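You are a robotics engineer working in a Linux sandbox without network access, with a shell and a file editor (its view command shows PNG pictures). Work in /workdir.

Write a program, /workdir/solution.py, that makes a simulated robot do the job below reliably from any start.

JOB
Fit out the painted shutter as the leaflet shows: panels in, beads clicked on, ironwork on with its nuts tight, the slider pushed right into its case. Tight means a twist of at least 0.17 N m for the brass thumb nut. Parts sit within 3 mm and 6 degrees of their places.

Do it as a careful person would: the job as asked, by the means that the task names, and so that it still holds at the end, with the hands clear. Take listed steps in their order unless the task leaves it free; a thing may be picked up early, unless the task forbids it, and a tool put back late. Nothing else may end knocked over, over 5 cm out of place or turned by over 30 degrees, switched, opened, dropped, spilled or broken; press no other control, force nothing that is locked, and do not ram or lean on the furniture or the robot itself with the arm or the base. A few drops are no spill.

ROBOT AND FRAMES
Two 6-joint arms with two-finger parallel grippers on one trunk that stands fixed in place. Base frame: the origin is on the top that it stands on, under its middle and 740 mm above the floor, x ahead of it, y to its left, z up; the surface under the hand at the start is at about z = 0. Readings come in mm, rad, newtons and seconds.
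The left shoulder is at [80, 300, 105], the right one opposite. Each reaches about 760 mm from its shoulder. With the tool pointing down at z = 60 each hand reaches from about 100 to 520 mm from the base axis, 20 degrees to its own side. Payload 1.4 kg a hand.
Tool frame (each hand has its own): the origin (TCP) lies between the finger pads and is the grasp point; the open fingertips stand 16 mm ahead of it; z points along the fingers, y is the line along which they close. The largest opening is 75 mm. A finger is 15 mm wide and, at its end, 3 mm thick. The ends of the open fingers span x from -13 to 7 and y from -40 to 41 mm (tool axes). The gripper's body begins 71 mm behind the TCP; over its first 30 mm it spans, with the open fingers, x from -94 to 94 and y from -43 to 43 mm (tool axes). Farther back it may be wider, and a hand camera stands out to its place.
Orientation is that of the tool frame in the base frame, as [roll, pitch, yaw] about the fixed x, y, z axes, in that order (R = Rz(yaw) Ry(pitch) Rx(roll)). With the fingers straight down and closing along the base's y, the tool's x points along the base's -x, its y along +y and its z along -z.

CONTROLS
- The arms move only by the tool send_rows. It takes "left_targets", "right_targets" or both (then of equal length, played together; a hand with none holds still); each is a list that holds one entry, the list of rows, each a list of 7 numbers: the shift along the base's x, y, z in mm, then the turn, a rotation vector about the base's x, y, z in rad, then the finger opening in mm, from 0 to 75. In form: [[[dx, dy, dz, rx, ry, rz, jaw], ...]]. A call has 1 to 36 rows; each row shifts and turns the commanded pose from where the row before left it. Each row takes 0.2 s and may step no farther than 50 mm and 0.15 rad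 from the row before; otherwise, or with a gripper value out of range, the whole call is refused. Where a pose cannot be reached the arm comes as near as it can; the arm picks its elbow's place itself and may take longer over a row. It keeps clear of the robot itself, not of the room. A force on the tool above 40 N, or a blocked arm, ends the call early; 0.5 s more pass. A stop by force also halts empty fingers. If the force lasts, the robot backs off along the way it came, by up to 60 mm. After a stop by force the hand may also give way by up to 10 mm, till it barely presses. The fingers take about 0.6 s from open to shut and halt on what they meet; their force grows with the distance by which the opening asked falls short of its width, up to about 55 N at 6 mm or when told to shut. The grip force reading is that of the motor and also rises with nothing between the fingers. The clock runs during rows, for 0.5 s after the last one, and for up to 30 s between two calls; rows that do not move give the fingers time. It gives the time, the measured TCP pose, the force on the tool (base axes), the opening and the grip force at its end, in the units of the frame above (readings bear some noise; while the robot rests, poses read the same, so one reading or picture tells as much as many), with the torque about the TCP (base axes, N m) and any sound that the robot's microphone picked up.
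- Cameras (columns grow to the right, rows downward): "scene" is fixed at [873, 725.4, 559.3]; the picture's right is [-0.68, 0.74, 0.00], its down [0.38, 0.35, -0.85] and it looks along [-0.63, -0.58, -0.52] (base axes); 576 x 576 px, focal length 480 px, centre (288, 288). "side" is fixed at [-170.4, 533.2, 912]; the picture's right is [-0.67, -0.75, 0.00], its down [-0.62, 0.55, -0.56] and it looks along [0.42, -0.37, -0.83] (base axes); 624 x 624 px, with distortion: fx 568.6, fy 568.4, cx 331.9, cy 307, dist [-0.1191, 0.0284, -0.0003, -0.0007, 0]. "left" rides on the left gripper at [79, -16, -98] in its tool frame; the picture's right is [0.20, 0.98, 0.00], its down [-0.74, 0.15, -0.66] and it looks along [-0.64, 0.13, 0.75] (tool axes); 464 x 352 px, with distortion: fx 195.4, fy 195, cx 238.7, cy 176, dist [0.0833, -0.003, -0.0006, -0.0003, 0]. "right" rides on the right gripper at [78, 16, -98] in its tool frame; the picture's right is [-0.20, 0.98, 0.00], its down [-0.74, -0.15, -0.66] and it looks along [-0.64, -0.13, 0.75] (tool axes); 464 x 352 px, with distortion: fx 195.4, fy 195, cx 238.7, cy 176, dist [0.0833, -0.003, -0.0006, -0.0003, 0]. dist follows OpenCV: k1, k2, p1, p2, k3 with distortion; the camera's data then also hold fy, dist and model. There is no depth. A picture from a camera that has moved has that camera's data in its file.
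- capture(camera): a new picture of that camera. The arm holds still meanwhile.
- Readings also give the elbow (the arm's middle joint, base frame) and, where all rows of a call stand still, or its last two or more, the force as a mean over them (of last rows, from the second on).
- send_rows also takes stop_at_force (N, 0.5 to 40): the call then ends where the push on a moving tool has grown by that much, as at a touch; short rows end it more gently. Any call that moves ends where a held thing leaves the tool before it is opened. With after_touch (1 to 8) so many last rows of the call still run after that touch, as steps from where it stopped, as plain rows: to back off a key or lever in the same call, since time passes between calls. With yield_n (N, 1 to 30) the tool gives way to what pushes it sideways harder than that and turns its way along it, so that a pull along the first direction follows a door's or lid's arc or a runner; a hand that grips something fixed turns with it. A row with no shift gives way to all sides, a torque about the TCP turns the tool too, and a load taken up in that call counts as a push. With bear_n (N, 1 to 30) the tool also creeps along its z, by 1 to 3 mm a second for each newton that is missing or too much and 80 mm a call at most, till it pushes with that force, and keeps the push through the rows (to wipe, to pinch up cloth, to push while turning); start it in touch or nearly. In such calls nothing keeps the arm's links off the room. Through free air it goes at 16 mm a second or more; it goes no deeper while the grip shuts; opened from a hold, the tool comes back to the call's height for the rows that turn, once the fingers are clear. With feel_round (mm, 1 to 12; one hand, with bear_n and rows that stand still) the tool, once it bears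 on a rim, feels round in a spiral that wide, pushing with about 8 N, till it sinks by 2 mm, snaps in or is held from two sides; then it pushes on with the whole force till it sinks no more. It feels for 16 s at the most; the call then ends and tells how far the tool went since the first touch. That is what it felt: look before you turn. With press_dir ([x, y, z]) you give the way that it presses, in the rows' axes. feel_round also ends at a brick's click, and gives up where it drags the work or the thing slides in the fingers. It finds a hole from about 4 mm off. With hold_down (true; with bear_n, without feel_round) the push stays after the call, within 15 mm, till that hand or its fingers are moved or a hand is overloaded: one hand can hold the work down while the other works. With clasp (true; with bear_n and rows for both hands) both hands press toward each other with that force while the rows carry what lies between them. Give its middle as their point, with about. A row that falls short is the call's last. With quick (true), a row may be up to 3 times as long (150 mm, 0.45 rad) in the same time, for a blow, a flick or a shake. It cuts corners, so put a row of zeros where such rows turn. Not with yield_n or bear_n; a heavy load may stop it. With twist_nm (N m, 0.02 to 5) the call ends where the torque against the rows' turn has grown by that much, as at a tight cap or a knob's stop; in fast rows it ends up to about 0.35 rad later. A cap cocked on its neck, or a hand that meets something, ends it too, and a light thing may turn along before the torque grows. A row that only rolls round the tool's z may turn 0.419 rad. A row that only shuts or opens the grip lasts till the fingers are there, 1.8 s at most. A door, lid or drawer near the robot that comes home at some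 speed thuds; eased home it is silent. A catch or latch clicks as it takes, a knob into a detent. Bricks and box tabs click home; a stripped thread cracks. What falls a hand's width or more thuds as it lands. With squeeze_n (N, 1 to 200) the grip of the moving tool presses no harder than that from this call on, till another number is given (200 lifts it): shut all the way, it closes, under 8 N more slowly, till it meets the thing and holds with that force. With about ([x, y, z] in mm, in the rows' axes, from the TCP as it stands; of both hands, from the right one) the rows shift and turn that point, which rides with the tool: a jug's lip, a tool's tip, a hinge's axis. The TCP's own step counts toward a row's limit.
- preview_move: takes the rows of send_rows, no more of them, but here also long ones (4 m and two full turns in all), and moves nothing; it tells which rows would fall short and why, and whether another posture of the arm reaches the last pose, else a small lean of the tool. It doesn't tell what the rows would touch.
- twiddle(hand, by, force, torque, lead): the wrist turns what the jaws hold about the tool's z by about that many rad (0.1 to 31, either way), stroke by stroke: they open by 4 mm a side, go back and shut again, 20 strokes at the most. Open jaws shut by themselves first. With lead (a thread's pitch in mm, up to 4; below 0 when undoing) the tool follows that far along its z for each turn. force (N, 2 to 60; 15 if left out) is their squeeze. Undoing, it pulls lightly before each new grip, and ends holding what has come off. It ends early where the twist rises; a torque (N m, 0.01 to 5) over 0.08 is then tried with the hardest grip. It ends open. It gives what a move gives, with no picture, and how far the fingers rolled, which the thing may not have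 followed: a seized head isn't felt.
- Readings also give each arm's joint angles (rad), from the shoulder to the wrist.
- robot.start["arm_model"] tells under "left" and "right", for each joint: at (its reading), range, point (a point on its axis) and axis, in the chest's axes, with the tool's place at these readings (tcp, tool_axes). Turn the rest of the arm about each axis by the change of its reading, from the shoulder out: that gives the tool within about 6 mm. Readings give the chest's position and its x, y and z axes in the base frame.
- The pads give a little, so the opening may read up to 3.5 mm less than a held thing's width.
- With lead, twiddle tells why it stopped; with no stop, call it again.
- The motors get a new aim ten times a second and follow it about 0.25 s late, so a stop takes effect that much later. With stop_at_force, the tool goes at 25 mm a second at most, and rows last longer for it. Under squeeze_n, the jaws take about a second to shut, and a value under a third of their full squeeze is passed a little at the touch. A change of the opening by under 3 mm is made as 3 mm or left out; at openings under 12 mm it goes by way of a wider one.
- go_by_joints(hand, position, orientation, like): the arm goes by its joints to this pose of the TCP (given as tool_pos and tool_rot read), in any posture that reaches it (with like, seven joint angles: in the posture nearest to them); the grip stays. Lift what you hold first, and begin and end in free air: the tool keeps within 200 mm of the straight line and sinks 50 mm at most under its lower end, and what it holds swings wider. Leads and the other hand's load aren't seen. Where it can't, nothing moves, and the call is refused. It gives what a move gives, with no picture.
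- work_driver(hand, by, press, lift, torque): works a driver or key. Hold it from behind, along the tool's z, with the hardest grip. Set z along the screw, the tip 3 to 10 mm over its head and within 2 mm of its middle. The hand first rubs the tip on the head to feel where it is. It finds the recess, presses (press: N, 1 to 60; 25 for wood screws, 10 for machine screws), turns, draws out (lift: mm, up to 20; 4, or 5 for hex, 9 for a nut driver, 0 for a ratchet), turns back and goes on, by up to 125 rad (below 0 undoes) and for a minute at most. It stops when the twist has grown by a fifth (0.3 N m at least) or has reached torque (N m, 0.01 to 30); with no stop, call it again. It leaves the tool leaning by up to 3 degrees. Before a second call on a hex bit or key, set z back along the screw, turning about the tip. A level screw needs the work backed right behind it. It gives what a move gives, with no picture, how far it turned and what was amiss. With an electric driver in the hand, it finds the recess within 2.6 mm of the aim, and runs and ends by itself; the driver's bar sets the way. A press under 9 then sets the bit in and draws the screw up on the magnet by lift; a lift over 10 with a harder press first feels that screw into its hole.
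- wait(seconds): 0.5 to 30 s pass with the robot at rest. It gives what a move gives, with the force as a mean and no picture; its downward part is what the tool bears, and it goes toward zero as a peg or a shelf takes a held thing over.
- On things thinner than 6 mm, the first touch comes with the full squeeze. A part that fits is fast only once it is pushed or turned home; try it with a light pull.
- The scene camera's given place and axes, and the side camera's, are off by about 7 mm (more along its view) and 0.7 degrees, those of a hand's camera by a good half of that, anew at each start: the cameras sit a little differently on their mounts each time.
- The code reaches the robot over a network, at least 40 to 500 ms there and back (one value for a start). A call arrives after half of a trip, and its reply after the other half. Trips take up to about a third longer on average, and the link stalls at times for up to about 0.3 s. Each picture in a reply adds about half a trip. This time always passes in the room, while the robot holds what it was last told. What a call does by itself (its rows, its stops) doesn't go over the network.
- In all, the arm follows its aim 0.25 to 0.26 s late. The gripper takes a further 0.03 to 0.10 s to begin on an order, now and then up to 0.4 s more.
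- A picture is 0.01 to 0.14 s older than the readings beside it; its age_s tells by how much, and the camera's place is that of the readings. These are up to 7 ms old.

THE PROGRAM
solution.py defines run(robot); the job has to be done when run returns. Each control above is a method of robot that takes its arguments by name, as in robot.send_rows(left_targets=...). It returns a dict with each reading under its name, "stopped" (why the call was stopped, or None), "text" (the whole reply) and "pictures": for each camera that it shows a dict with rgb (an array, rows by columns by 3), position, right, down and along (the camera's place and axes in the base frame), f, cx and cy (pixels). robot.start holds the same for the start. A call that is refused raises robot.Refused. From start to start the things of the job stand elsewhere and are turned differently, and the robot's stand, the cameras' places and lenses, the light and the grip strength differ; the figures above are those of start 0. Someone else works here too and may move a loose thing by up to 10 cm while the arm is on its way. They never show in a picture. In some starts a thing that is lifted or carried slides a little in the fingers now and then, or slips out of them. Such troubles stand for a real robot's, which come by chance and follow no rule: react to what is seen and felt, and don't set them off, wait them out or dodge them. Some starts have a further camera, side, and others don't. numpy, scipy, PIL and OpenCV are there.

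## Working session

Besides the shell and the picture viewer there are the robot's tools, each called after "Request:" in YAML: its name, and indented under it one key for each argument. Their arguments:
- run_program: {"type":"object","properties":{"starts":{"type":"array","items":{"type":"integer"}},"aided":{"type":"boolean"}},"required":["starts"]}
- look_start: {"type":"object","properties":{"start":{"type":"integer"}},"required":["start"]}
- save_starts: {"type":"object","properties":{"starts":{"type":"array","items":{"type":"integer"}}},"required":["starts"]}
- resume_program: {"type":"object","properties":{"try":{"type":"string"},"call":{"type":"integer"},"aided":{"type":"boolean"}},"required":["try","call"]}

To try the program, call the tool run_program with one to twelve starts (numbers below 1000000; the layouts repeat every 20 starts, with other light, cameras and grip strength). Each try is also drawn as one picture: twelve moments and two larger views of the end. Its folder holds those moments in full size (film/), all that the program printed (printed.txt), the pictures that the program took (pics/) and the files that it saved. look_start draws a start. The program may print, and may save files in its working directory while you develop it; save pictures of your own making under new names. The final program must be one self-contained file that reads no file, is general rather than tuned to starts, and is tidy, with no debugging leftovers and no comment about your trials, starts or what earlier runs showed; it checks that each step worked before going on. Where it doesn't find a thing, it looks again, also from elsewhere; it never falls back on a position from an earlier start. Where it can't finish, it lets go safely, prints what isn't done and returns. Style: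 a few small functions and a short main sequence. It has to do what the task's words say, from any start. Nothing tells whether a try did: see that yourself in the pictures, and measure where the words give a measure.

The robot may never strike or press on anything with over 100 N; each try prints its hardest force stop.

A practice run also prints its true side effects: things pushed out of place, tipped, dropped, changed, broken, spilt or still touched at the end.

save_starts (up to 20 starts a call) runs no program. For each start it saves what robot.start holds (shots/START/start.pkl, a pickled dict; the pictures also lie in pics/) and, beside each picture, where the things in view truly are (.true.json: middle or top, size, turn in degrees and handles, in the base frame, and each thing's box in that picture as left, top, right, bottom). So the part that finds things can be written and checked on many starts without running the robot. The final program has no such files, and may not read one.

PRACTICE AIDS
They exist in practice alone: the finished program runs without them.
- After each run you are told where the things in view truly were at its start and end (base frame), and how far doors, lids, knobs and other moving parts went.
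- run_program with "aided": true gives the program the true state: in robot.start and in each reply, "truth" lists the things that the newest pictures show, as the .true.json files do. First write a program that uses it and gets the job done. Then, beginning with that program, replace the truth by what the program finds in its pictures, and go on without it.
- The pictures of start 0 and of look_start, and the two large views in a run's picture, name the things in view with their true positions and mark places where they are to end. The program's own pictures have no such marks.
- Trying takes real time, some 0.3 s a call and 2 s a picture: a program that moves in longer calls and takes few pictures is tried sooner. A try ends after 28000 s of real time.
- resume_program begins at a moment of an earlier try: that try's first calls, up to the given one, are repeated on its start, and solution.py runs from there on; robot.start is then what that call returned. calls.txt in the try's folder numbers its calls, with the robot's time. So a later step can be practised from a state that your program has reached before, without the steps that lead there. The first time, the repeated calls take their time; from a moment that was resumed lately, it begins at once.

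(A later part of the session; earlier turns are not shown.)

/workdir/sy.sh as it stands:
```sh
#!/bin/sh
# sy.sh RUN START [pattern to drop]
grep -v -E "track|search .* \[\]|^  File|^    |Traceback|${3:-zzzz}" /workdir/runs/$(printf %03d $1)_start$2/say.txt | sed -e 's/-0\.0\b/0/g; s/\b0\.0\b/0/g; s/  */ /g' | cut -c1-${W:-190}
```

```bash
cd /workdir && for s in 15 17 3; do echo "=== $s"; W=170 ./sy.sh 7 $s "turned.*False.*w2[23].. $|eased" | head -34; done
```

```text
=== 15
0.83 0.85 0.73 0.72 0.60 0.62 [-10.5 -2.7 -0.8] [-0.2 -1.1 -0.5 1. -0.3 -0.6 1.8 -0.5]
0.50 0.71 0.64 0.75 0.51 0.59 [-15. -35.6 1.7] [ 0.4 -2.2 2.1 1.5 1. -4.7 -0.5 -1.5]
start 15 missing ['short bead', 'nut'] lon0.92 lon0.89 pan0.86 lon0.86 sho0.93 pan0.85 cas0.79 hin0.85 sli0.82 lon0.80 hin0.80 sho0.81 nut0.84 han0.65 nut0.83 nut0.83 nut
case 26 left tilt 20 cost 0.4 (186.3 -102.5 9.0 0 0 -90.4) -> [ -93. -114. 36.7]
 confirm 29 0.55 (1.3 -1.2 -0.1 0 0 0.4) 0.65 (1.5 -1.2 0 0 0 -179.6)
 TROUBLE 29 it lies otherwise than it seemed F[ 0.2 -0.6 0.7] w75.0 
case 30 left tilt 15 cost 3.0 (185.2 -104.0 8.9 0 0 90.0) -> [90. 40. 36.7]
 confirm 32 0.40 (-0.7 0.1 0 0 0 -0.1) 0.55 (-0.8 0.1 -0.1 -0.1 0 179.9)
 TROUBLE 32 it lies otherwise than it seemed F[-2.8 1.3 -1.3] w75.0 
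case 34 left tilt 20 cost 0.4 (185.1 -104.8 8.9 0.1 0.1 -90.1) -> [ -93. -114. 36.7]
 confirm 36 0.58 (-1.3 0.2 0 0 0 0.2) 0.67 (-1.3 0.2 0.1 0.1 0 -179.8)
 TROUBLE 36 it lies otherwise than it seemed F[ 0.1 0. -0.4] w75.0 
case 38 left tilt 15 cost 3.0 (185.3 -103.4 8.9 0 0 90.2) -> [90. 40. 36.7]
 confirm 40 0.43 (-1.2 0.2 0 0 0 -0.2) 0.62 (-1.5 0.2 -0.1 -0.1 0 179.8)
 TROUBLE 40 it lies otherwise than it seemed F[0.7 0.6 0.9] w75.0 
case 42 left tilt 20 cost 0.4 (185.1 -104.9 8.8 0.1 0.1 -90.1) -> [ -93. -114. 36.7]
 confirm 44 0.59 (-0.7 0.1 -0.1 0 0 0.1) 0.69 (-0.7 0.1 0.1 0.1 0 -179.9)
 TROUBLE 44 it lies otherwise than it seemed F[ 0.2 0.4 -0.1] w75.0 
case 45 left tilt 15 cost 3.0 (185.1 -104.2 8.9 0 0 90.0) -> [90. 40. 36.7]
 confirm 47 0.38 (-0.1 0 0 0 0 0) 0.64 (-0.2 0 0 -0.1 0 180.0)
 TROUBLE 47 it lies otherwise than it seemed F[-1.2 0.5 -0.3] w75.0 
case 48 left tilt 20 cost 0.4 (185.2 -104.4 8.9 0 0.1 -90.0) -> [ -93. -114. 36.7]
 confirm 51 0.57 (-0.9 0.1 -0.1 0 0 0.2) 0.59 (-0.9 0.1 0 0 0 -179.9)
 near 0.73 [ 185.3 -104.1 8.7] at grip (-0.2 -0.5 -0.5 0 0.1 0.3) width 17.4 (0.6 -0.1 0.2 -0.1 0 0.1)
 hover 74 (0.3 -0.3 15.3 0.1 -0.1 -0.1)
 in? 77 (-0.4 -0.4 -0.7 0 -0.1 0.1) F[1.3 1.1 8.5] w17.4 
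 result 83 0.76 (0.3 0.5 0.1 0.1 0 0.1) 0.76 (0.3 0.5 0.2 0.1 0 0.1)
nut 83 right tilt 0 cost 0.4 (8.7 -404.2 9.0 0 0 0.3) -> [-93. -45. 39.7]
 confirm 86 0.73 (-0.2 -2.1 0 0 0 0.3) 0.72 (-112.5 36.1 0 0 0 -0.8)
 near 0.75 [ 7.6 -406.6 9. ] at grip (0.5 1.0 -0.4 0 0 0) width 22.7 (0.5 0.4 -0.3 0.1 0.1 -0.3)
 TROUBLE 92 it slipped out of the fingers F[ 0.1 1. -0.7] w0.0 row 2: the held thing left the tool
 search 95 nut [(array([ 24.1, -447.4, 9. ]), np.float64(0.86)), (array([ 159.9, -412.2, 9. ]), np.float64(0.84)), (array([ 86.1, -418.1, 9. ]), np.float64(0.84)), (array
 search 97 nut [(array([ 86.5, -418.5, 9. ]), np.float64(0.88)), (array([ 24.1, -447.4, 9. ]), np.float64(0.86)), (array([ 159.4, -413.6, 9. ]), np.float64(0.84)), (array
 search 99 nut [(array([ 86.5, -418.5, 9. ]), np.float64(0.88)), (array([ 24.1, -447.4, 9. ]), np.float64(0.86)), (array([ 159.7, -413.2, 9. ]), np.float64(0.85)), (array
=== 17
0.38 0.32 0.26 0.28 0.22 0.11 [24. 16.5 -8.9] [-3. 0.8 -2.6 0.6 2.3 -2.6 -2. 1.9]
0.82 0.81 0.77 0.79 0.69 0.69 [-30. -0.7 -0.2] [ 0.2 -0.8 -0.1 0.6 -0.3 -2.3 0.2 -0.3]
start 17 missing ['panel', 'short bead', 'handle'] lon0.92 lon0.90 lon0.88 lon0.88 cas0.82 sli0.82 nut0.86 nut0.84 sho0.79 nut0.84 pan0.70 nut0.82 sho0.76 nut0.79 hin0.61
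panel 26 left tilt 35 cost 1.6 (-84.6 465.5 -1.7 -4.7 0.3 7.5) -> [ 0. 85. 26.7]
 confirm 29 0.37 (-2.8 -3.2 1.4 -4.8 3.8 -0.9) 0.39 (124.1 0.6 6.6 4.4 2.9 162.8)
 TROUBLE 29 it is not where it was F[ 0.7 -0.5 0.4] w75.0 
 search 34 panel [(array([-79.6, 465.1, -0.2]), np.float64(0.61))]
 search 36 panel [(array([-79.6, 465.1, -0.2]), np.float64(0.61))]
 search 38 panel [(array([-79.6, 465.1, -0.2]), np.float64(0.61))]
 search 40 panel [(array([-79.6, 465.1, -0.2]), np.float64(0.61))]
panel 40 left tilt 35 cost 1.6 (-79.6 465.1 -0.2 -7.3 0.1 8.1) -> [ 0. 85. 26.7]
 confirm 42 0.32 (-4.3 -2.9 0.2 -1.7 4.5 -1.8) 0.45 (124.2 -0.8 5.0 4.7 -1.2 162.2)
 TROUBLE 42 it is not where it was F[ 0.3 -0.1 0.7] w75.0 
 search 47 panel [(array([-79.3, 465.3, -1. ]), np.float64(0.68))]
 search 49 panel [(array([-79.3, 465.3, -1. ]), np.float64(0.68))]
 search 51 panel [(array([-79.3, 465.3, -1. ]), np.float64(0.68))]
 search 53 panel [(array([-79.3, 465.3, -1. ]), np.float64(0.68))]
panel 53 left tilt 35 cost 1.5 (-79.3 465.3 -1.0 -7.7 0.2 7.3) -> [ 0. 85. 26.7]
 confirm 55 0.34 (-4.2 -3.2 0.9 -1.4 4.3 -1.0) 0.49 (125.3 0.2 6.6 4.0 -2.2 161.7)
 TROUBLE 55 it lies otherwise than it seemed F[ 0.3 -0.2 1.2] w75.0 
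 search 58 panel [(array([ 45. , 482.3, 4.1]), np.float64(0.49))]
 search 60 panel [(array([-79.7, 465.4, -0.7]), np.float64(0.55)), (array([ 45. , 482.3, 4.1]), np.float64(0.49))]
panel 60 left tilt 35 cost 1.5 (-79.7 465.4 -0.7 -7.4 0.3 8.0) -> [ 0. 85. 26.7]
 confirm 62 0.32 (-3.8 -2.9 0.3 -1.6 4.3 -1.8) 0.30 (-6.6 -2.6 2.1 -1.5 4.3 -1.7)
 TROUBLE 62 it is not where it was F[ 0.4 -0.7 0.7] w75.0 
 search 65 panel [(array([ 45. , 482.3, 4.1]), np.float64(0.49))]
 search 67 panel [(array([-79.3, 465.3, -0.6]), np.float64(0.54)), (array([ 45. , 482.3, 4.1]), np.float64(0.49))]
panel 67 left tilt 35 cost 1.5 (-79.3 465.3 -0.6 -7.4 0.1 8.2) -> [ 0. 85. 26.7]
 confirm 69 0.30 (-4.1 -2.7 -0.2 -1.5 4.2 -1.8) 0.27 (-6.3 -2.3 2.0 -1.5 4.9 -2.1)
 TROUBLE 69 it is not where it was F[ 0.7 -1.2 -0.1] w75.0 
 search 72 panel [(array([ 45. , 482.3, 4.1]), np.float64(0.49))]
 search 74 panel [(array([-80.1, 464.8, -0.6]), np.float64(0.56)), (array([ 45. , 482.3, 4.1]), np.float64(0.49))]
panel 74 left tilt 35 cost 1.5 (-80.1 464.8 -0.6 -7.4 0.3 7.8) -> [ 0. 85. 26.7]
 confirm 76 0.31 (-3.2 -2.3 0.2 -1.5 4.0 -1.5) 0.29 (-5.7 -2.0 1.7 -1.1 3.7 -1.4)
=== 3
0.80 0.81 0.70 0.78 0.62 0.57 [-21.3 4.7 -0.8] [-0.1 -1.2 -0.4 0.7 0.1 -2.4 0.9 0.9]
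0.79 0.73 0.78 0.78 0.66 0.79 [19.9 -3.1 -2.4] [-0.1 -0.9 -0.4 0.4 0.6 1.2 2.8 1. ]
start 3 missing ['short bead'] han0.85 lon0.91 lon0.90 cas0.84 lon0.86 hin0.91 lon0.86 pan0.85 pan0.83 sho0.87 sli0.79 hin0.79 nut0.83 nut0.81 sho0.76 nut0.81 nut0.80 nut
hinge 26 left tilt 25 cost 1.0 (155.9 286.2 9.0 0 0 -90.3) -> [ 103.1 -125. 36.7]
 confirm 29 0.91 (-1.2 -0.3 0.1 0 0 0.2) 0.91 (-1.2 -0.3 0.1 0 0 0.2)
 near 0.89 [155.2 286.8 9.2] at grip (-0.6 -0.1 -0.2 0 -0.1 0.1) width 49.1 (-0.6 0.6 0.3 0 -0.1 -0.1)
 hover 52 (-0.2 -0.1 16.7 0.1 -0.1 0)
 in? 55 (-0.3 -0.5 -0.4 0.1 0 -0.1) F[-1.4 -0.5 9.1] w49.1 
 result 61 0.84 (0.1 1.0 0.2 -0.1 0.1 0) 0.84 (0.1 1.0 0.2 -0.1 0.1 0)
nut 61 right tilt 0 cost 1.4 (88.0 -417.7 9.0 0 0 0.1) -> [ 88.3 -125. 39.7]
 confirm 65 0.71 (-0.3 -1.9 0 0 0 0.5) 0.79 (-0.3 -1.9 0 0 0 0.2)
 near 0.71 [ 88.1 -420.1 9. ] at grip (-0.1 -0.3 0.3 0 0.1 -0.1) width 22.4 (0.1 -0.4 0.5 0 0.1 -0.1)
 hover 86 (-0.5 -0.7 11.6 -0.3 0.1 0.1)
 in? 89 (0.6 -1.9 4.3 -0.3 -0.5 0) F[-2.1 -0.5 7. ] w22.4 
 stroke 16 3
 turned 18.0 False [0, 0.04, -0.01] (-8.0 -0.4 -0.6 0 -1.6 0) F[3.1 2.5 2.8] w21.3 
 turned 41.8 False [0.01, 0, 0.01] (-14.1 0.8 2.2 0.1 -3.6 -0.2) F[-1. -0.1 -2.5] w0.0 row 7: the held thing left the tool
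 turned 41.9 True [-0.07, 0.04, -0.05] (-1.2 -1.0 -0.6 -0.1 -0.2 -1.0) F[1.3 1.2 3.7] w23.0 row 4: the torque grew by the amount asked
 result 143 0.60 (-0.2 -0.3 0 0 0 0) 0.60 (-0.2 -0.4 0.2 0 0 0.3)
calls 143 cpu 57 wall 495 sim 311.6
```

```bash
cd /workdir && W=150 ./sy.sh 7 15 "turned.*False.*w2[23].. $|eased|search" | sed -n '35,75p'; echo; W=150 ./sy.sh 7 7 "eased|search|near|confirm" | head -30
```

```text
 TROUBLE 109 it slipped out of the fingers F[-1.1 -0.8 -0.5] w0.0 row 5: the held thing left the tool
nut 116 right tilt 0 cost 0.4 (-89.8 -306.3 9.0 0 0 0.5) -> [-93. -45. 39.7]
 confirm 118 0.61 (0.5 -2.7 0 0 0 0.5) 0.58 (0.4 -2.6 0 0 0 -1.3)
 near 0.52 [ -89.6 -308.7 9. ] at grip (0.7 -0.6 -0.4 -0.1 0.1 0) width 24.4 (1.0 -0.6 0 -0.2 0.1 0.1)
 hover 135 (-0.9 -0.6 12.5 -0.2 0.2 0.4)
 in? 138 (3.2 -3.0 -2.7 -1.1 -1.4 0) F[-1.4 0.9 7.1] w24.4 
 stroke 34 0
 turned 4.0 False [0, -0.01, 0.02] (6.2 -9.0 1.2 1.9 0 -1.3) F[-1.4 0.8 2.5] w24.6 
 turned 8.1 False [0.02, 0.05, -0.05] (-3.1 -3.4 -0.4 -0.2 0 -0.5) F[1.5 2.1 0.1] w0.0 
 turned 12.1 False [0.01, 0, 0.04] (-2.5 0.5 -0.7 0.4 -0.2 -0.4) F[1.4 1.4 1.2] w0.0 
 turned 16.1 False [-0.03, 0.01, 0] (-0.9 -0.4 -0.7 0.3 0.2 -0.5) F[1.2 2.1 0.2] w0.0 
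 turned 20.2 False [0.02, -0.03, 0.01] (-1.2 0.4 -0.8 0.4 0 -0.6) F[0.6 0.1 0.1] w0.0 
 turned 24.2 False [-0.04, -0.01, 0.06] (-2.1 0 -0.2 0.4 0.2 -0.5) F[ 1.2 2. -0.1] w0.0 
 turned 28.2 False [0, 0, 0.01] (-0.6 -0.1 0 0.5 0.2 -0.5) F[0.9 1.1 0.5] w0.0 
 turned 32.3 False [0.01, -0.02, -0.01] (-0.8 2.1 -0.1 0.2 0.2 -0.5) F[0.8 1.8 0. ] w0.0 
 turned 36.3 False [-0.03, 0, -0.01] (-1.9 1.3 0.9 0.3 0.3 -0.4) F[ 0.7 1.9 -1.3] w0.0 
 turned 40.3 False [-0.02, 0.01, 0.04] (-1.8 1.5 0.6 0.6 -0.1 -0.6) F[0.4 2. 0. ] w0.0 
 turned 44.3 False [0, -0.01, 0.02] (-0.5 0.6 -1.5 0.1 0 -0.3) F[1. 0.4 0.5] w0.0 
 turned 48.4 False [-0.03, -0.01, -0.03] (0.2 -0.6 -0.7 0.4 0.1 -0.4) F[0. 1.3 1.4] w0.0 
 turned 52.4 True [-0.02, 0.01, 0.04] (-1.8 0.2 1.0 0.4 -0.1 -0.5) F[ 0.3 -0.9 -0.6] w0.0 
 turned 56.4 True [0, 0, 0.04] (-2.5 1.2 -0.8 0.5 0 -0.5) F[ 1.7 1.1 -0.3] w0.0 
 turned 60.5 True [-0.03, 0.02, 0.01] (-1.5 0.7 0.3 0.4 0.1 -0.4) F[0.9 1.4 0.3] w0.3 
 turned 64.5 True [0.01, 0, 0] (-1.2 -0.9 0.4 0.4 0 -0.7) F[ 1.3 1.5 -0.2] w0.0 
 turned 68.5 True [0.02, -0.02, 0.01] (-0.5 1.3 -0.2 0.7 -0.1 -0.7) F[ 0.5 0.7 -0.3] w0.0 
 turned 72.6 True [-0.03, -0.01, -0.01] (-1.2 0.4 1.1 0.5 0.3 -0.7) F[0.9 1.9 0.5] w0.0 
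 result 187 0.25 (-0.5 0.4 0 0 0 0) 0.00 (-0.3 0.2 0.5 0 0 0.8)
 TROUBLE 187 it does not sit in its place F[-0.1 0.5 -1. ] w75.0 
nut 188 right tilt 0 cost 0.4 (-93.4 -45.1 40.2 0 0 40.8) -> [-93. -45. 39.7]
 confirm 190 0.00 (-1.6 2.2 0 0 0 0) 0.00 (-0.2 0.4 0 0 0 0.2)
 TROUBLE 190 it is not where it was F[-1. 0.1 -0.1] w75.0 
nut 194 left tilt 0 cost 3.4 (-100.4 -77.5 43.9 -0.3 -29.8 0.3) -> [-93. -45. 39.7]
 confirm 196 0.62 (-4.5 0.6 3.2 6.9 3.8 3.0) 0.44 (-6.9 -1.8 -0.3 0.2 29.7 -0.6)
 near 0.54 [-107.5 -76. 44.8] at grip (0.4 0.7 0.5 0 -0.1 0.2) width 24.1 (-0.3 0.1 -0.5 0 -0.1 0.2)
 TROUBLE 206 it slipped out of the fingers F[ 0.8 -0.4 0.6] w0.0 row 11: the held thing left the tool
nut 211 right tilt 0 cost 0.4 (-66.0 -39.1 38.4 19.6 27.6 -1.8) -> [-93. -45. 39.7]
 confirm 214 0.50 (-1.1 3.0 -4.7 5.1 -0.3 -2.5) 0.40 (2.4 -2.8 -3.1 -24.2 -20.0 3.4)
 near 0.67 [-71.7 -31.4 34.8] at grip (-2.5 -1.3 -2.4 0.2 -0.5 0.3) width 19.6 (-5.4 -0.7 1.5 0.4 -1.7 0)
 TROUBLE 223 the grip failed F[ 2.1 -3.6 19. ] w35.3 
nut 225 right tilt 0 cost 1.4 (-71.7 -31.4 34.8 26.3 28.1 -7.5) -> [-93. -45. 39.7]
 confirm 227 0.36 (1.1 3.8 -0.3 4.2 -2.8 -2.5) 0.41 (7.8 -2.7 8.6 -25.9 -28.4 6.2)
 TROUBLE 227 it is not where it was F[-0.8 -1.3 -0.5] w74.5 

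0.81 0.79 0.76 0.76 0.69 0.29 [ -8.6 -23.6 -0.6] [-0.2 -0.8 1.1 0.6 0.1 0.8 2.8 0.6]
0.79 0.74 0.79 0.74 0.64 0.74 [-11.9 -10.8 -0.4] [ 0. -0.6 -0.2 -0. 0.3 -1.6 1. -0.6]
start 7 missing [] lon0.91 lon0.91 lon0.90 lon0.90 cas0.83 hin0.90 pan0.85 pan0.84 sho0.86 hin0.83 nut0.87 sli0.77 sho0.80 nut0.84 nut0.82 nut0.81 sho
case 27 right tilt 20 cost 0.6 (185.0 -103.5 8.9 0 0 -90.1) -> [ -93. -114. 36.7]
 hover 51 (-0.3 -0.8 14.5 0 -0.1 0.1)
 in? 54 (-0.1 0.2 -0.8 0.2 0.2 -0.1) F[0.5 0. 9.7] w17.5 
 result 60 0.72 (-1.0 0.6 0 0 0 0) 0.73 (-1.8 0.6 -0.2 0 -0.1 -0.1)
nut 60 right tilt 0 cost 0.4 (-74.6 -381.7 9.0 0 0 -0.1) -> [-93. -45. 39.7]
nut 66 right tilt 0 cost 0.4 (-75.5 -379.9 9.0 0 0 0.7) -> [-93. -45. 39.7]
 TROUBLE 68 it lies otherwise than it seemed F[ 0.5 0.8 -1.9] w74.9 
nut 69 right tilt 0 cost 0.4 (-67.1 -283.7 9.0 0 0 -0.5) -> [-93. -45. 39.7]
 hover 91 (0.8 0.6 12.3 0.1 -0.1 -0.1)
 in? 94 (0.7 -0.5 5.8 -0.2 -0.8 0.1) F[-1.7 0.6 8.1] w22.4 
 twiddled (-0.5 -0.5 -4.3 0.2 -2.2 163.7) F[-0.2 0. -1. ] w35.7 fingers rolled: 19.199 / strokes: 7
 twiddled (0.7 -1.0 -7.4 -0.4 -1.1 156.5) F[ 0.5 0. -0.1] w74.9 fingers rolled: 12.741 / strokes: 5
 twiddled (5.2 -0.7 -5.8 -2.0 -1.8 158.8) F[-0.6 0.5 -0.5] w74.9 fingers rolled: 9.425 / strokes: 4
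 twiddled (-3.4 0.6 6.3 0.3 1.0 -155.7) F[-0.4 -1.3 -0.7] w74.9 stopped: FORCE/ fingers rolled: 8.692 / strokes: 4
 result 104 0.76 (0.3 -0.2 0 0 0 0) 0.81 (0.3 -0.1 0.4 0 0 -1.2)
slider 104 right tilt 10 cost 0.1 (185.1 -316.5 9.0 0 0 -89.9) -> [ -93. -158.5 40.5]
 hover 131 (105.4 -0.3 -0.1 0 -0.5 0)
 in? 134 (89.0 1.2 2.7 0.6 -6.0 0.9) F[ 0.9 -5.5 10.7] w14.8 
 in? 135 (3.3 1.7 3.8 -3.4 -6.2 1.5) F[-0.7 -0.6 -0.6] w14.8 went since the first touch: [2.1, 87.7, 0.7]
 in? 137 (-9.1 -0.7 0.8 0 -2.6 0.7) F[ 1.9 -7.7 3.5] w14.8 
 pressed 26 [ -94. -149.4 46. ] F[ 3.9 -18.7 17.7] w14.8 
 result 144 0.12 (-0.1 0.4 0 0 0 -0.2) 0.14 (-12.7 -1.6 14.2 -0.1 -0.1 -1.7)
 TROUBLE 144 it does not sit in its place F[-1.3 -0.7 -0.8] w74.9 
slider 145 right tilt 0 cost 0 (-94.6 -145.8 54.7 -0.1 0 -91.7) -> [ -93. -158.5 40.5]
 TROUBLE 147 it is not where it was F[0.1 0.5 0.5] w74.9 
<run_path>.Trouble: it was not found
```

```bash
cd /workdir && for s in 2 19; do echo "=== $s"; W=130 ./sy.sh 7 $s "eased|start" | head -24; done; for s in 5 8 10; do echo "=== $s"; W=110 ./sy.sh 7 $s "eased|search|near|confirm|hover|start" ; done
```

```text
=== 2
0.77 0.73 0.70 0.77 0.58 0.56 [ -1.2 -17.5 0.1] [ 0. -1. 2. 0.5 0.7 0.2 -0.4 -1.5]
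0.80 0.66 0.81 0.81 0.67 0.60 [22. 5. -1.9] [-0. -0.8 -0.3 0.1 1. 2. 2.6 -0.2]
side bead (-170.5 120.9 9.2 68.4 70.6 70.6) 0.7215667829048366
 view 31 90 0 0.51 0.45 (-169.8 122.9 9.2 68.5 70.5 70.5)
 view 33 180 0 0.62 0.53 (-171.2 122.5 9.2 68.3 70.9 70.9)
 view 35 180 35 0.61 0.46 (-162.6 120.1 0 0 0 93.0)
 view 37 270 0 0.83 0.75 (-171.4 122.1 9.2 68.6 70.2 70.2)
 view 39 270 35 0.82 0.74 (-171.5 121.9 9.1 68.5 70.5 70.5)
topple 39 3.960525891830547 right 20 14 (-205.0 116.2 4.2 -33.3 0 0)
 near 0.38 [-157.6 119.8 9.3] at grip (0 -0.2 0.8 0.1 -0.3 0) width 12.7 (-0.9 0 -0.6 0.3 -0.1 0.2)
 set down (-0.7 1.2 -0.8 0.3 -0.1 0.1) F[ 0.4 -0.5 0.5] w12.7 
 lies 61 0.69 (-2.7 2.2 -3.6 33.3 -1.0 3.1)
 now (-207.7 116.1 0 0 0 3.2)
short bead 61 left tilt 0 cost 0 (22.9 241.2 9.0 0 -0.1 173.7) -> [ 0. 145. 36.7]
 confirm 65 0.84 (0.3 -0.1 0 -0.1 0.1 -0.5) 0.84 (0.3 -0.1 0 0 0 -0.4)
 near 0.77 [ 22.5 241.4 8.9] at grip (0.3 0.3 1.1 -0.1 0.1 -0.1) width 17.0 (-0.1 0.8 1.0 0 0 -0.2)
 hover 82 (-0.2 0.4 15.7 -0.1 -0.2 0)
 in? 85 (1.4 0.1 1.0 0 -0.2 0) F[ 1.1 -0.9 8.8] w17.0 
 pressed 18 [ -1.2 145. 35.9] F[ 3.3 1.9 20.6] w17.0 heard: snap
 result 92 0.77 (0.4 -0.1 0.2 0.1 0.1 -0.4) 0.77 (0.5 -0.1 0.3 0.1 0.1 -0.4)
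calls 92 cpu 50 wall 175 sim 183.1
=== 19
0.82 0.81 0.78 0.84 0.62 0.63 [ 7.1 -34.2 0.3] [-0.1 -0.6 3.6 0.1 1. 1.9 -0. -1.7]
0.83 0.70 0.83 0.78 0.61 0.67 [-1.2 -0.8 -0.9] [ 0. -0.7 0.3 0. 0.6 -0.1 -0.1 -1.1]
side bead (-87.5 243.0 8.9 0 0 0.2) 0.7906804660183093
 view 29 0 0 0.84 0.84 (-88.7 243.5 8.9 0.1 0 0.6)
 view 31 90 0 0.92 0.92 (-88.4 243.1 8.9 0 0 -0.1)
 view 33 90 35 0.92 0.92 (-88.2 243.2 9.0 0 0 0.1)
 view 35 270 0 0.90 0.89 (-88.2 243.6 9.0 -0.1 0 -0.1)
 view 37 270 35 0.88 0.88 (-88.1 243.6 9.0 0 0 -0.2)
topple 37 5.1016912206014 left 0 18 (0 166.1 50.3 117.0 0 0)
 near 0.80 [-88.8 243.5 22.5] at grip (-0.4 -0.7 0.6 -0.2 0.2 0.2) width 17.0 (-0.4 -0.7 1.4 -0.4 0.1 0.3)
 set down (-0.4 0.6 1.5 -1.3 0.3 -1.0) F[-0.9 1.9 4.7] w17.0 
 lies 55 0.70 (-0.2 -6.5 -2.4 -27.1 0.3 0)
 now (-0.2 171.2 45.6 89.9 0.2 0.3)
 view 57 0 0 0.79 0.71 (-0.7 171.5 46.0 89.9 0.2 0.3)
 view 59 0 35 0.76 0.69 (-0.3 171.4 45.9 89.9 0.3 0.3)
 view 61 90 0 0.86 0.78 (-0.7 171.5 46.0 90.0 0.3 0.3)
 view 63 90 35 0.88 0.80 (-0.5 171.6 45.9 90.1 0.4 0.4)
 view 65 270 0 0.89 0.80 (-0.5 171.4 46.0 89.9 0.2 0.2)
 view 67 270 35 0.81 0.72 (-0.6 171.5 45.9 90.0 0.3 0.3)
topple 67 6.7989043576651795 left 20 14 (0 156.2 40.9 -33.3 0 0)
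 near 0.74 [ -0.3 157.4 46.4] at grip (0.2 1.0 -0.4 0.2 0 -0.1) width 12.9 (0.3 1.1 0 0.2 0.1 0.1)
 set down (0 1.0 2.2 1.5 0.5 -0.4) F[-0.4 -0.3 4.4] w12.9 
 lies 87 0.25 (3.5 10.0 12.5 123.3 -0.7 -1.1)
 now (3.5 171.5 45.8 90.0 -0.8 -0.8)
=== 5
0.65 0.61 0.75 0.71 0.62 0.66 [26. 47.1 -1.3] [-0.1 -1.5 -3.3 1.5 -0. -1.5 -2. 2.4]
0.84 0.84 0.80 0.82 0.75 0.65 [-13.1 -2.4 0. ] [-0. -1. -0.1 0.7 0.1 -1.1 0.8 1.2]
short bead 26 right tilt 5 cost 0.1 (32.3 287.9 9.0 0 0 -0.2) -> [ 0. 145. 36.7]
 in? 48 (-0.2 0.3 -0.4 0.2 0.2 -0.2) F[-0.1 -1.3 9.1] w17.1 
 result 54 0.90 (-0.2 0.1 0.1 -0.1 -0.1 0.2) 0.83 (1.4 0.2 -2.6 2.8 -2.9 0.5)
short bead 54 right tilt 15 cost 0.3 (-157.5 183.4 4.7 -20.0 -19.4 99.4) -> [ 0. 25. 36.7]
 in? 80 (0.4 0.4 -0.9 0 0 0.2) F[-3.4 -0.6 11.4] w17.1 
 result 86 0.85 (0.2 0.1 0.2 0 -0.1 0.5) 0.85 (0.1 0.1 0.2 0 -0.1 0.6)
short bead 86 right tilt 5 cost 5.2 (-88.9 290.1 8.9 0 0 0.2) -> [ 0. -25. 36.7]
 in? 107 (-0.4 0.4 0.6 -0.3 -0.1 0.3) F[ 1.6 0.3 10. ] w17.1 
 pressed 18 [ -0.4 -24.9 35.8] F[ 0.8 -1.6 17.3] w17.1 heard: snap
 result 114 0.90 (0 0.1 0.1 -0.1 -0.1 0.6) 0.86 (1.7 0.3 -2.8 3.3 -2.8 0.9)
short bead 114 right tilt 0 cost 0 (-67.7 315.6 9.0 0 0 -1.0) -> [ 0. -145. 36.7]
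 in? 142 (0 -1.0 0.2 -0.2 -0.2 -0.1) F[ 1.1 -0.5 10.1] w17.1 
 pressed 18 [ -0.1 -145.7 35.3] F[ 3.5 -0.6 18.4] w17.1 heard: snap
 result 149 0.89 (-0.4 -0.1 0.1 0 -0.1 0.4) 0.89 (-0.4 -0.1 0.2 0 -0.1 0.4)
calls 149 cpu 61 wall 302 sim 241.3
=== 8
0.81 0.82 0.81 0.80 0.75 0.65 [ 8.2 -12.7 -0.2] [-0. -0.7 -0.3 0. 0.9 0.5 1.1 -1.9]
0.80 0.72 0.76 0.76 0.68 0.73 [-12.2 7.1 -2.3] [ 0.2 -1.6 -1.5 1. 0.2 -0.2 -1.2 1.8]
long bead 26 right tilt 40 cost 1.8 (70.2 -304.8 9.0 0 0 90.0) -> [50. 85. 36.7]
 in? 51 (-0.1 1.0 -2.0 0.1 -0.1 0) F[-1. -3. 11.4] w17.0 heard: snap
 result 57 0.73 (0.7 0 0.3 0.1 0.1 0.4) 0.76 (0.7 0 0.4 0.1 0 0.4)
long bead 57 left tilt 25 cost 0.7 (-25.7 -305.4 8.9 0 0 90.0) -> [-50. 85. 36.7]
 in? 80 (1.1 0.3 -0.4 0.1 0.2 0.4) F[-0.9 0.2 11.9] w17.0 
 result 86 0.80 (-0.5 0.3 0.1 -0.1 0.1 0.1) 0.81 (-0.5 0.3 0.1 -0.1 0.1 0.1)
long bead 86 right tilt 10 cost 0.1 (22.3 -305.6 9.0 0 0 90.1) -> [ 50. -85. 36.7]
 in? 112 (0.3 0.4 -0.6 -0.3 -0.5 -0.1) F[1.3 1. 9.7] w17.0 
 pressed 18 [ 49.1 -84.4 34.4] F[ 1.3 0.9 16.9] w17.0 heard: snap
 result 119 0.72 (-0.1 -0.3 0.1 0 -0.1 -0.1) 0.72 (-0.1 -0.2 0.2 0 -0.1 -0.1)
long bead 119 right tilt 0 cost 0 (118.9 -304.8 8.9 0 0 90.1) -> [-50. -85. 36.7]
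 in? 144 (-0.3 -0.3 -1.0 -0.4 -0.1 0.1) F[ 0.2 1.9 10.1] w17.0 heard: snap
 result 150 0.69 (0 0.2 0.1 0 0 0.2) 0.69 (0 0.2 0.1 0 0 0.2)
calls 150 cpu 54 wall 297 sim 234.1
=== 10
0.85 0.81 0.78 0.75 0.52 0.40 [-3.4 12.7 -0.5] [-0. -0.8 -1.1 0.5 0.1 -1. -0.1 1.6]
0.83 0.79 0.84 0.84 0.69 0.67 [ 2.4 23.6 0.7] [ 0.1 -1.2 -2.9 0.5 1.2 0.9 0.3 0.6]
panel 26 left tilt 0 cost 0 (-115.0 397.7 9.0 0 0.1 122.7) -> [ 0. 85. 26.7]
 TROUBLE 35 it slipped out of the fingers F[-0.4 1. -1.1] w32.6 
panel 38 left tilt 0 cost 0 (-115.4 397.3 9.1 -0.1 -0.1 122.8) -> [ 0. 85. 26.7]
 in? 59 (-0.2 0.2 0.4 -0.2 0.1 -0.1) F[ 1.8 -0.4 7.1] w41.2 
 result 65 0.72 (0.5 0.4 0.2 -0.1 0.1 -0.2) 0.73 (0.6 0.4 0.4 -0.1 0.1 -0.2)
panel 65 left tilt 20 cost 0.4 (37.0 460.1 7.3 -5.9 3.3 65.8) -> [ 0. -85. 26.7]
 in? 94 (0.1 -0.9 -0.5 -0.1 -0.4 0) F[ 1.7 -0.5 9.3] w41.2 
 result 100 0.73 (0 -0.3 0.3 0.1 0 0.1) 0.70 (-0.4 -0.3 0.4 0 -0.1 0.2)
long bead 100 right tilt 10 cost 0.1 (23.0 -304.8 8.9 0 0 90.1) -> [50. 85. 36.7]
 in? 125 (0.3 -0.2 -0.9 -0.5 -0.1 0) F[ 0.1 0.2 10. ] w17.1 
 pressed 18 [50.1 85.3 33.4] F[-1.2 -0.9 14.4] w17.1 heard: snap
 result 132 0.72 (0.1 -0.3 0.1 0 -0.2 0.2) 0.73 (0.1 -0.3 0.2 0 -0.2 0.2)
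long bead 132 right tilt 0 cost 0 (-25.0 -304.9 8.9 0 -0.1 90.1) -> [-50. 85. 36.7]
 in? 155 (-0.5 -0.3 -1.3 0 0 0) F[ 0.2 2.3 10.2] w17.1 
 pressed 18 [-50.2 84.6 33.7] F[ 0.4 4.5 17.1] w17.1 heard: snap
 result 162 0.73 (0 0.3 0.1 0 0 0) 0.70 (0 0.3 0.2 0 0 0)
calls 162 cpu 57 wall 329 sim 259.2
```

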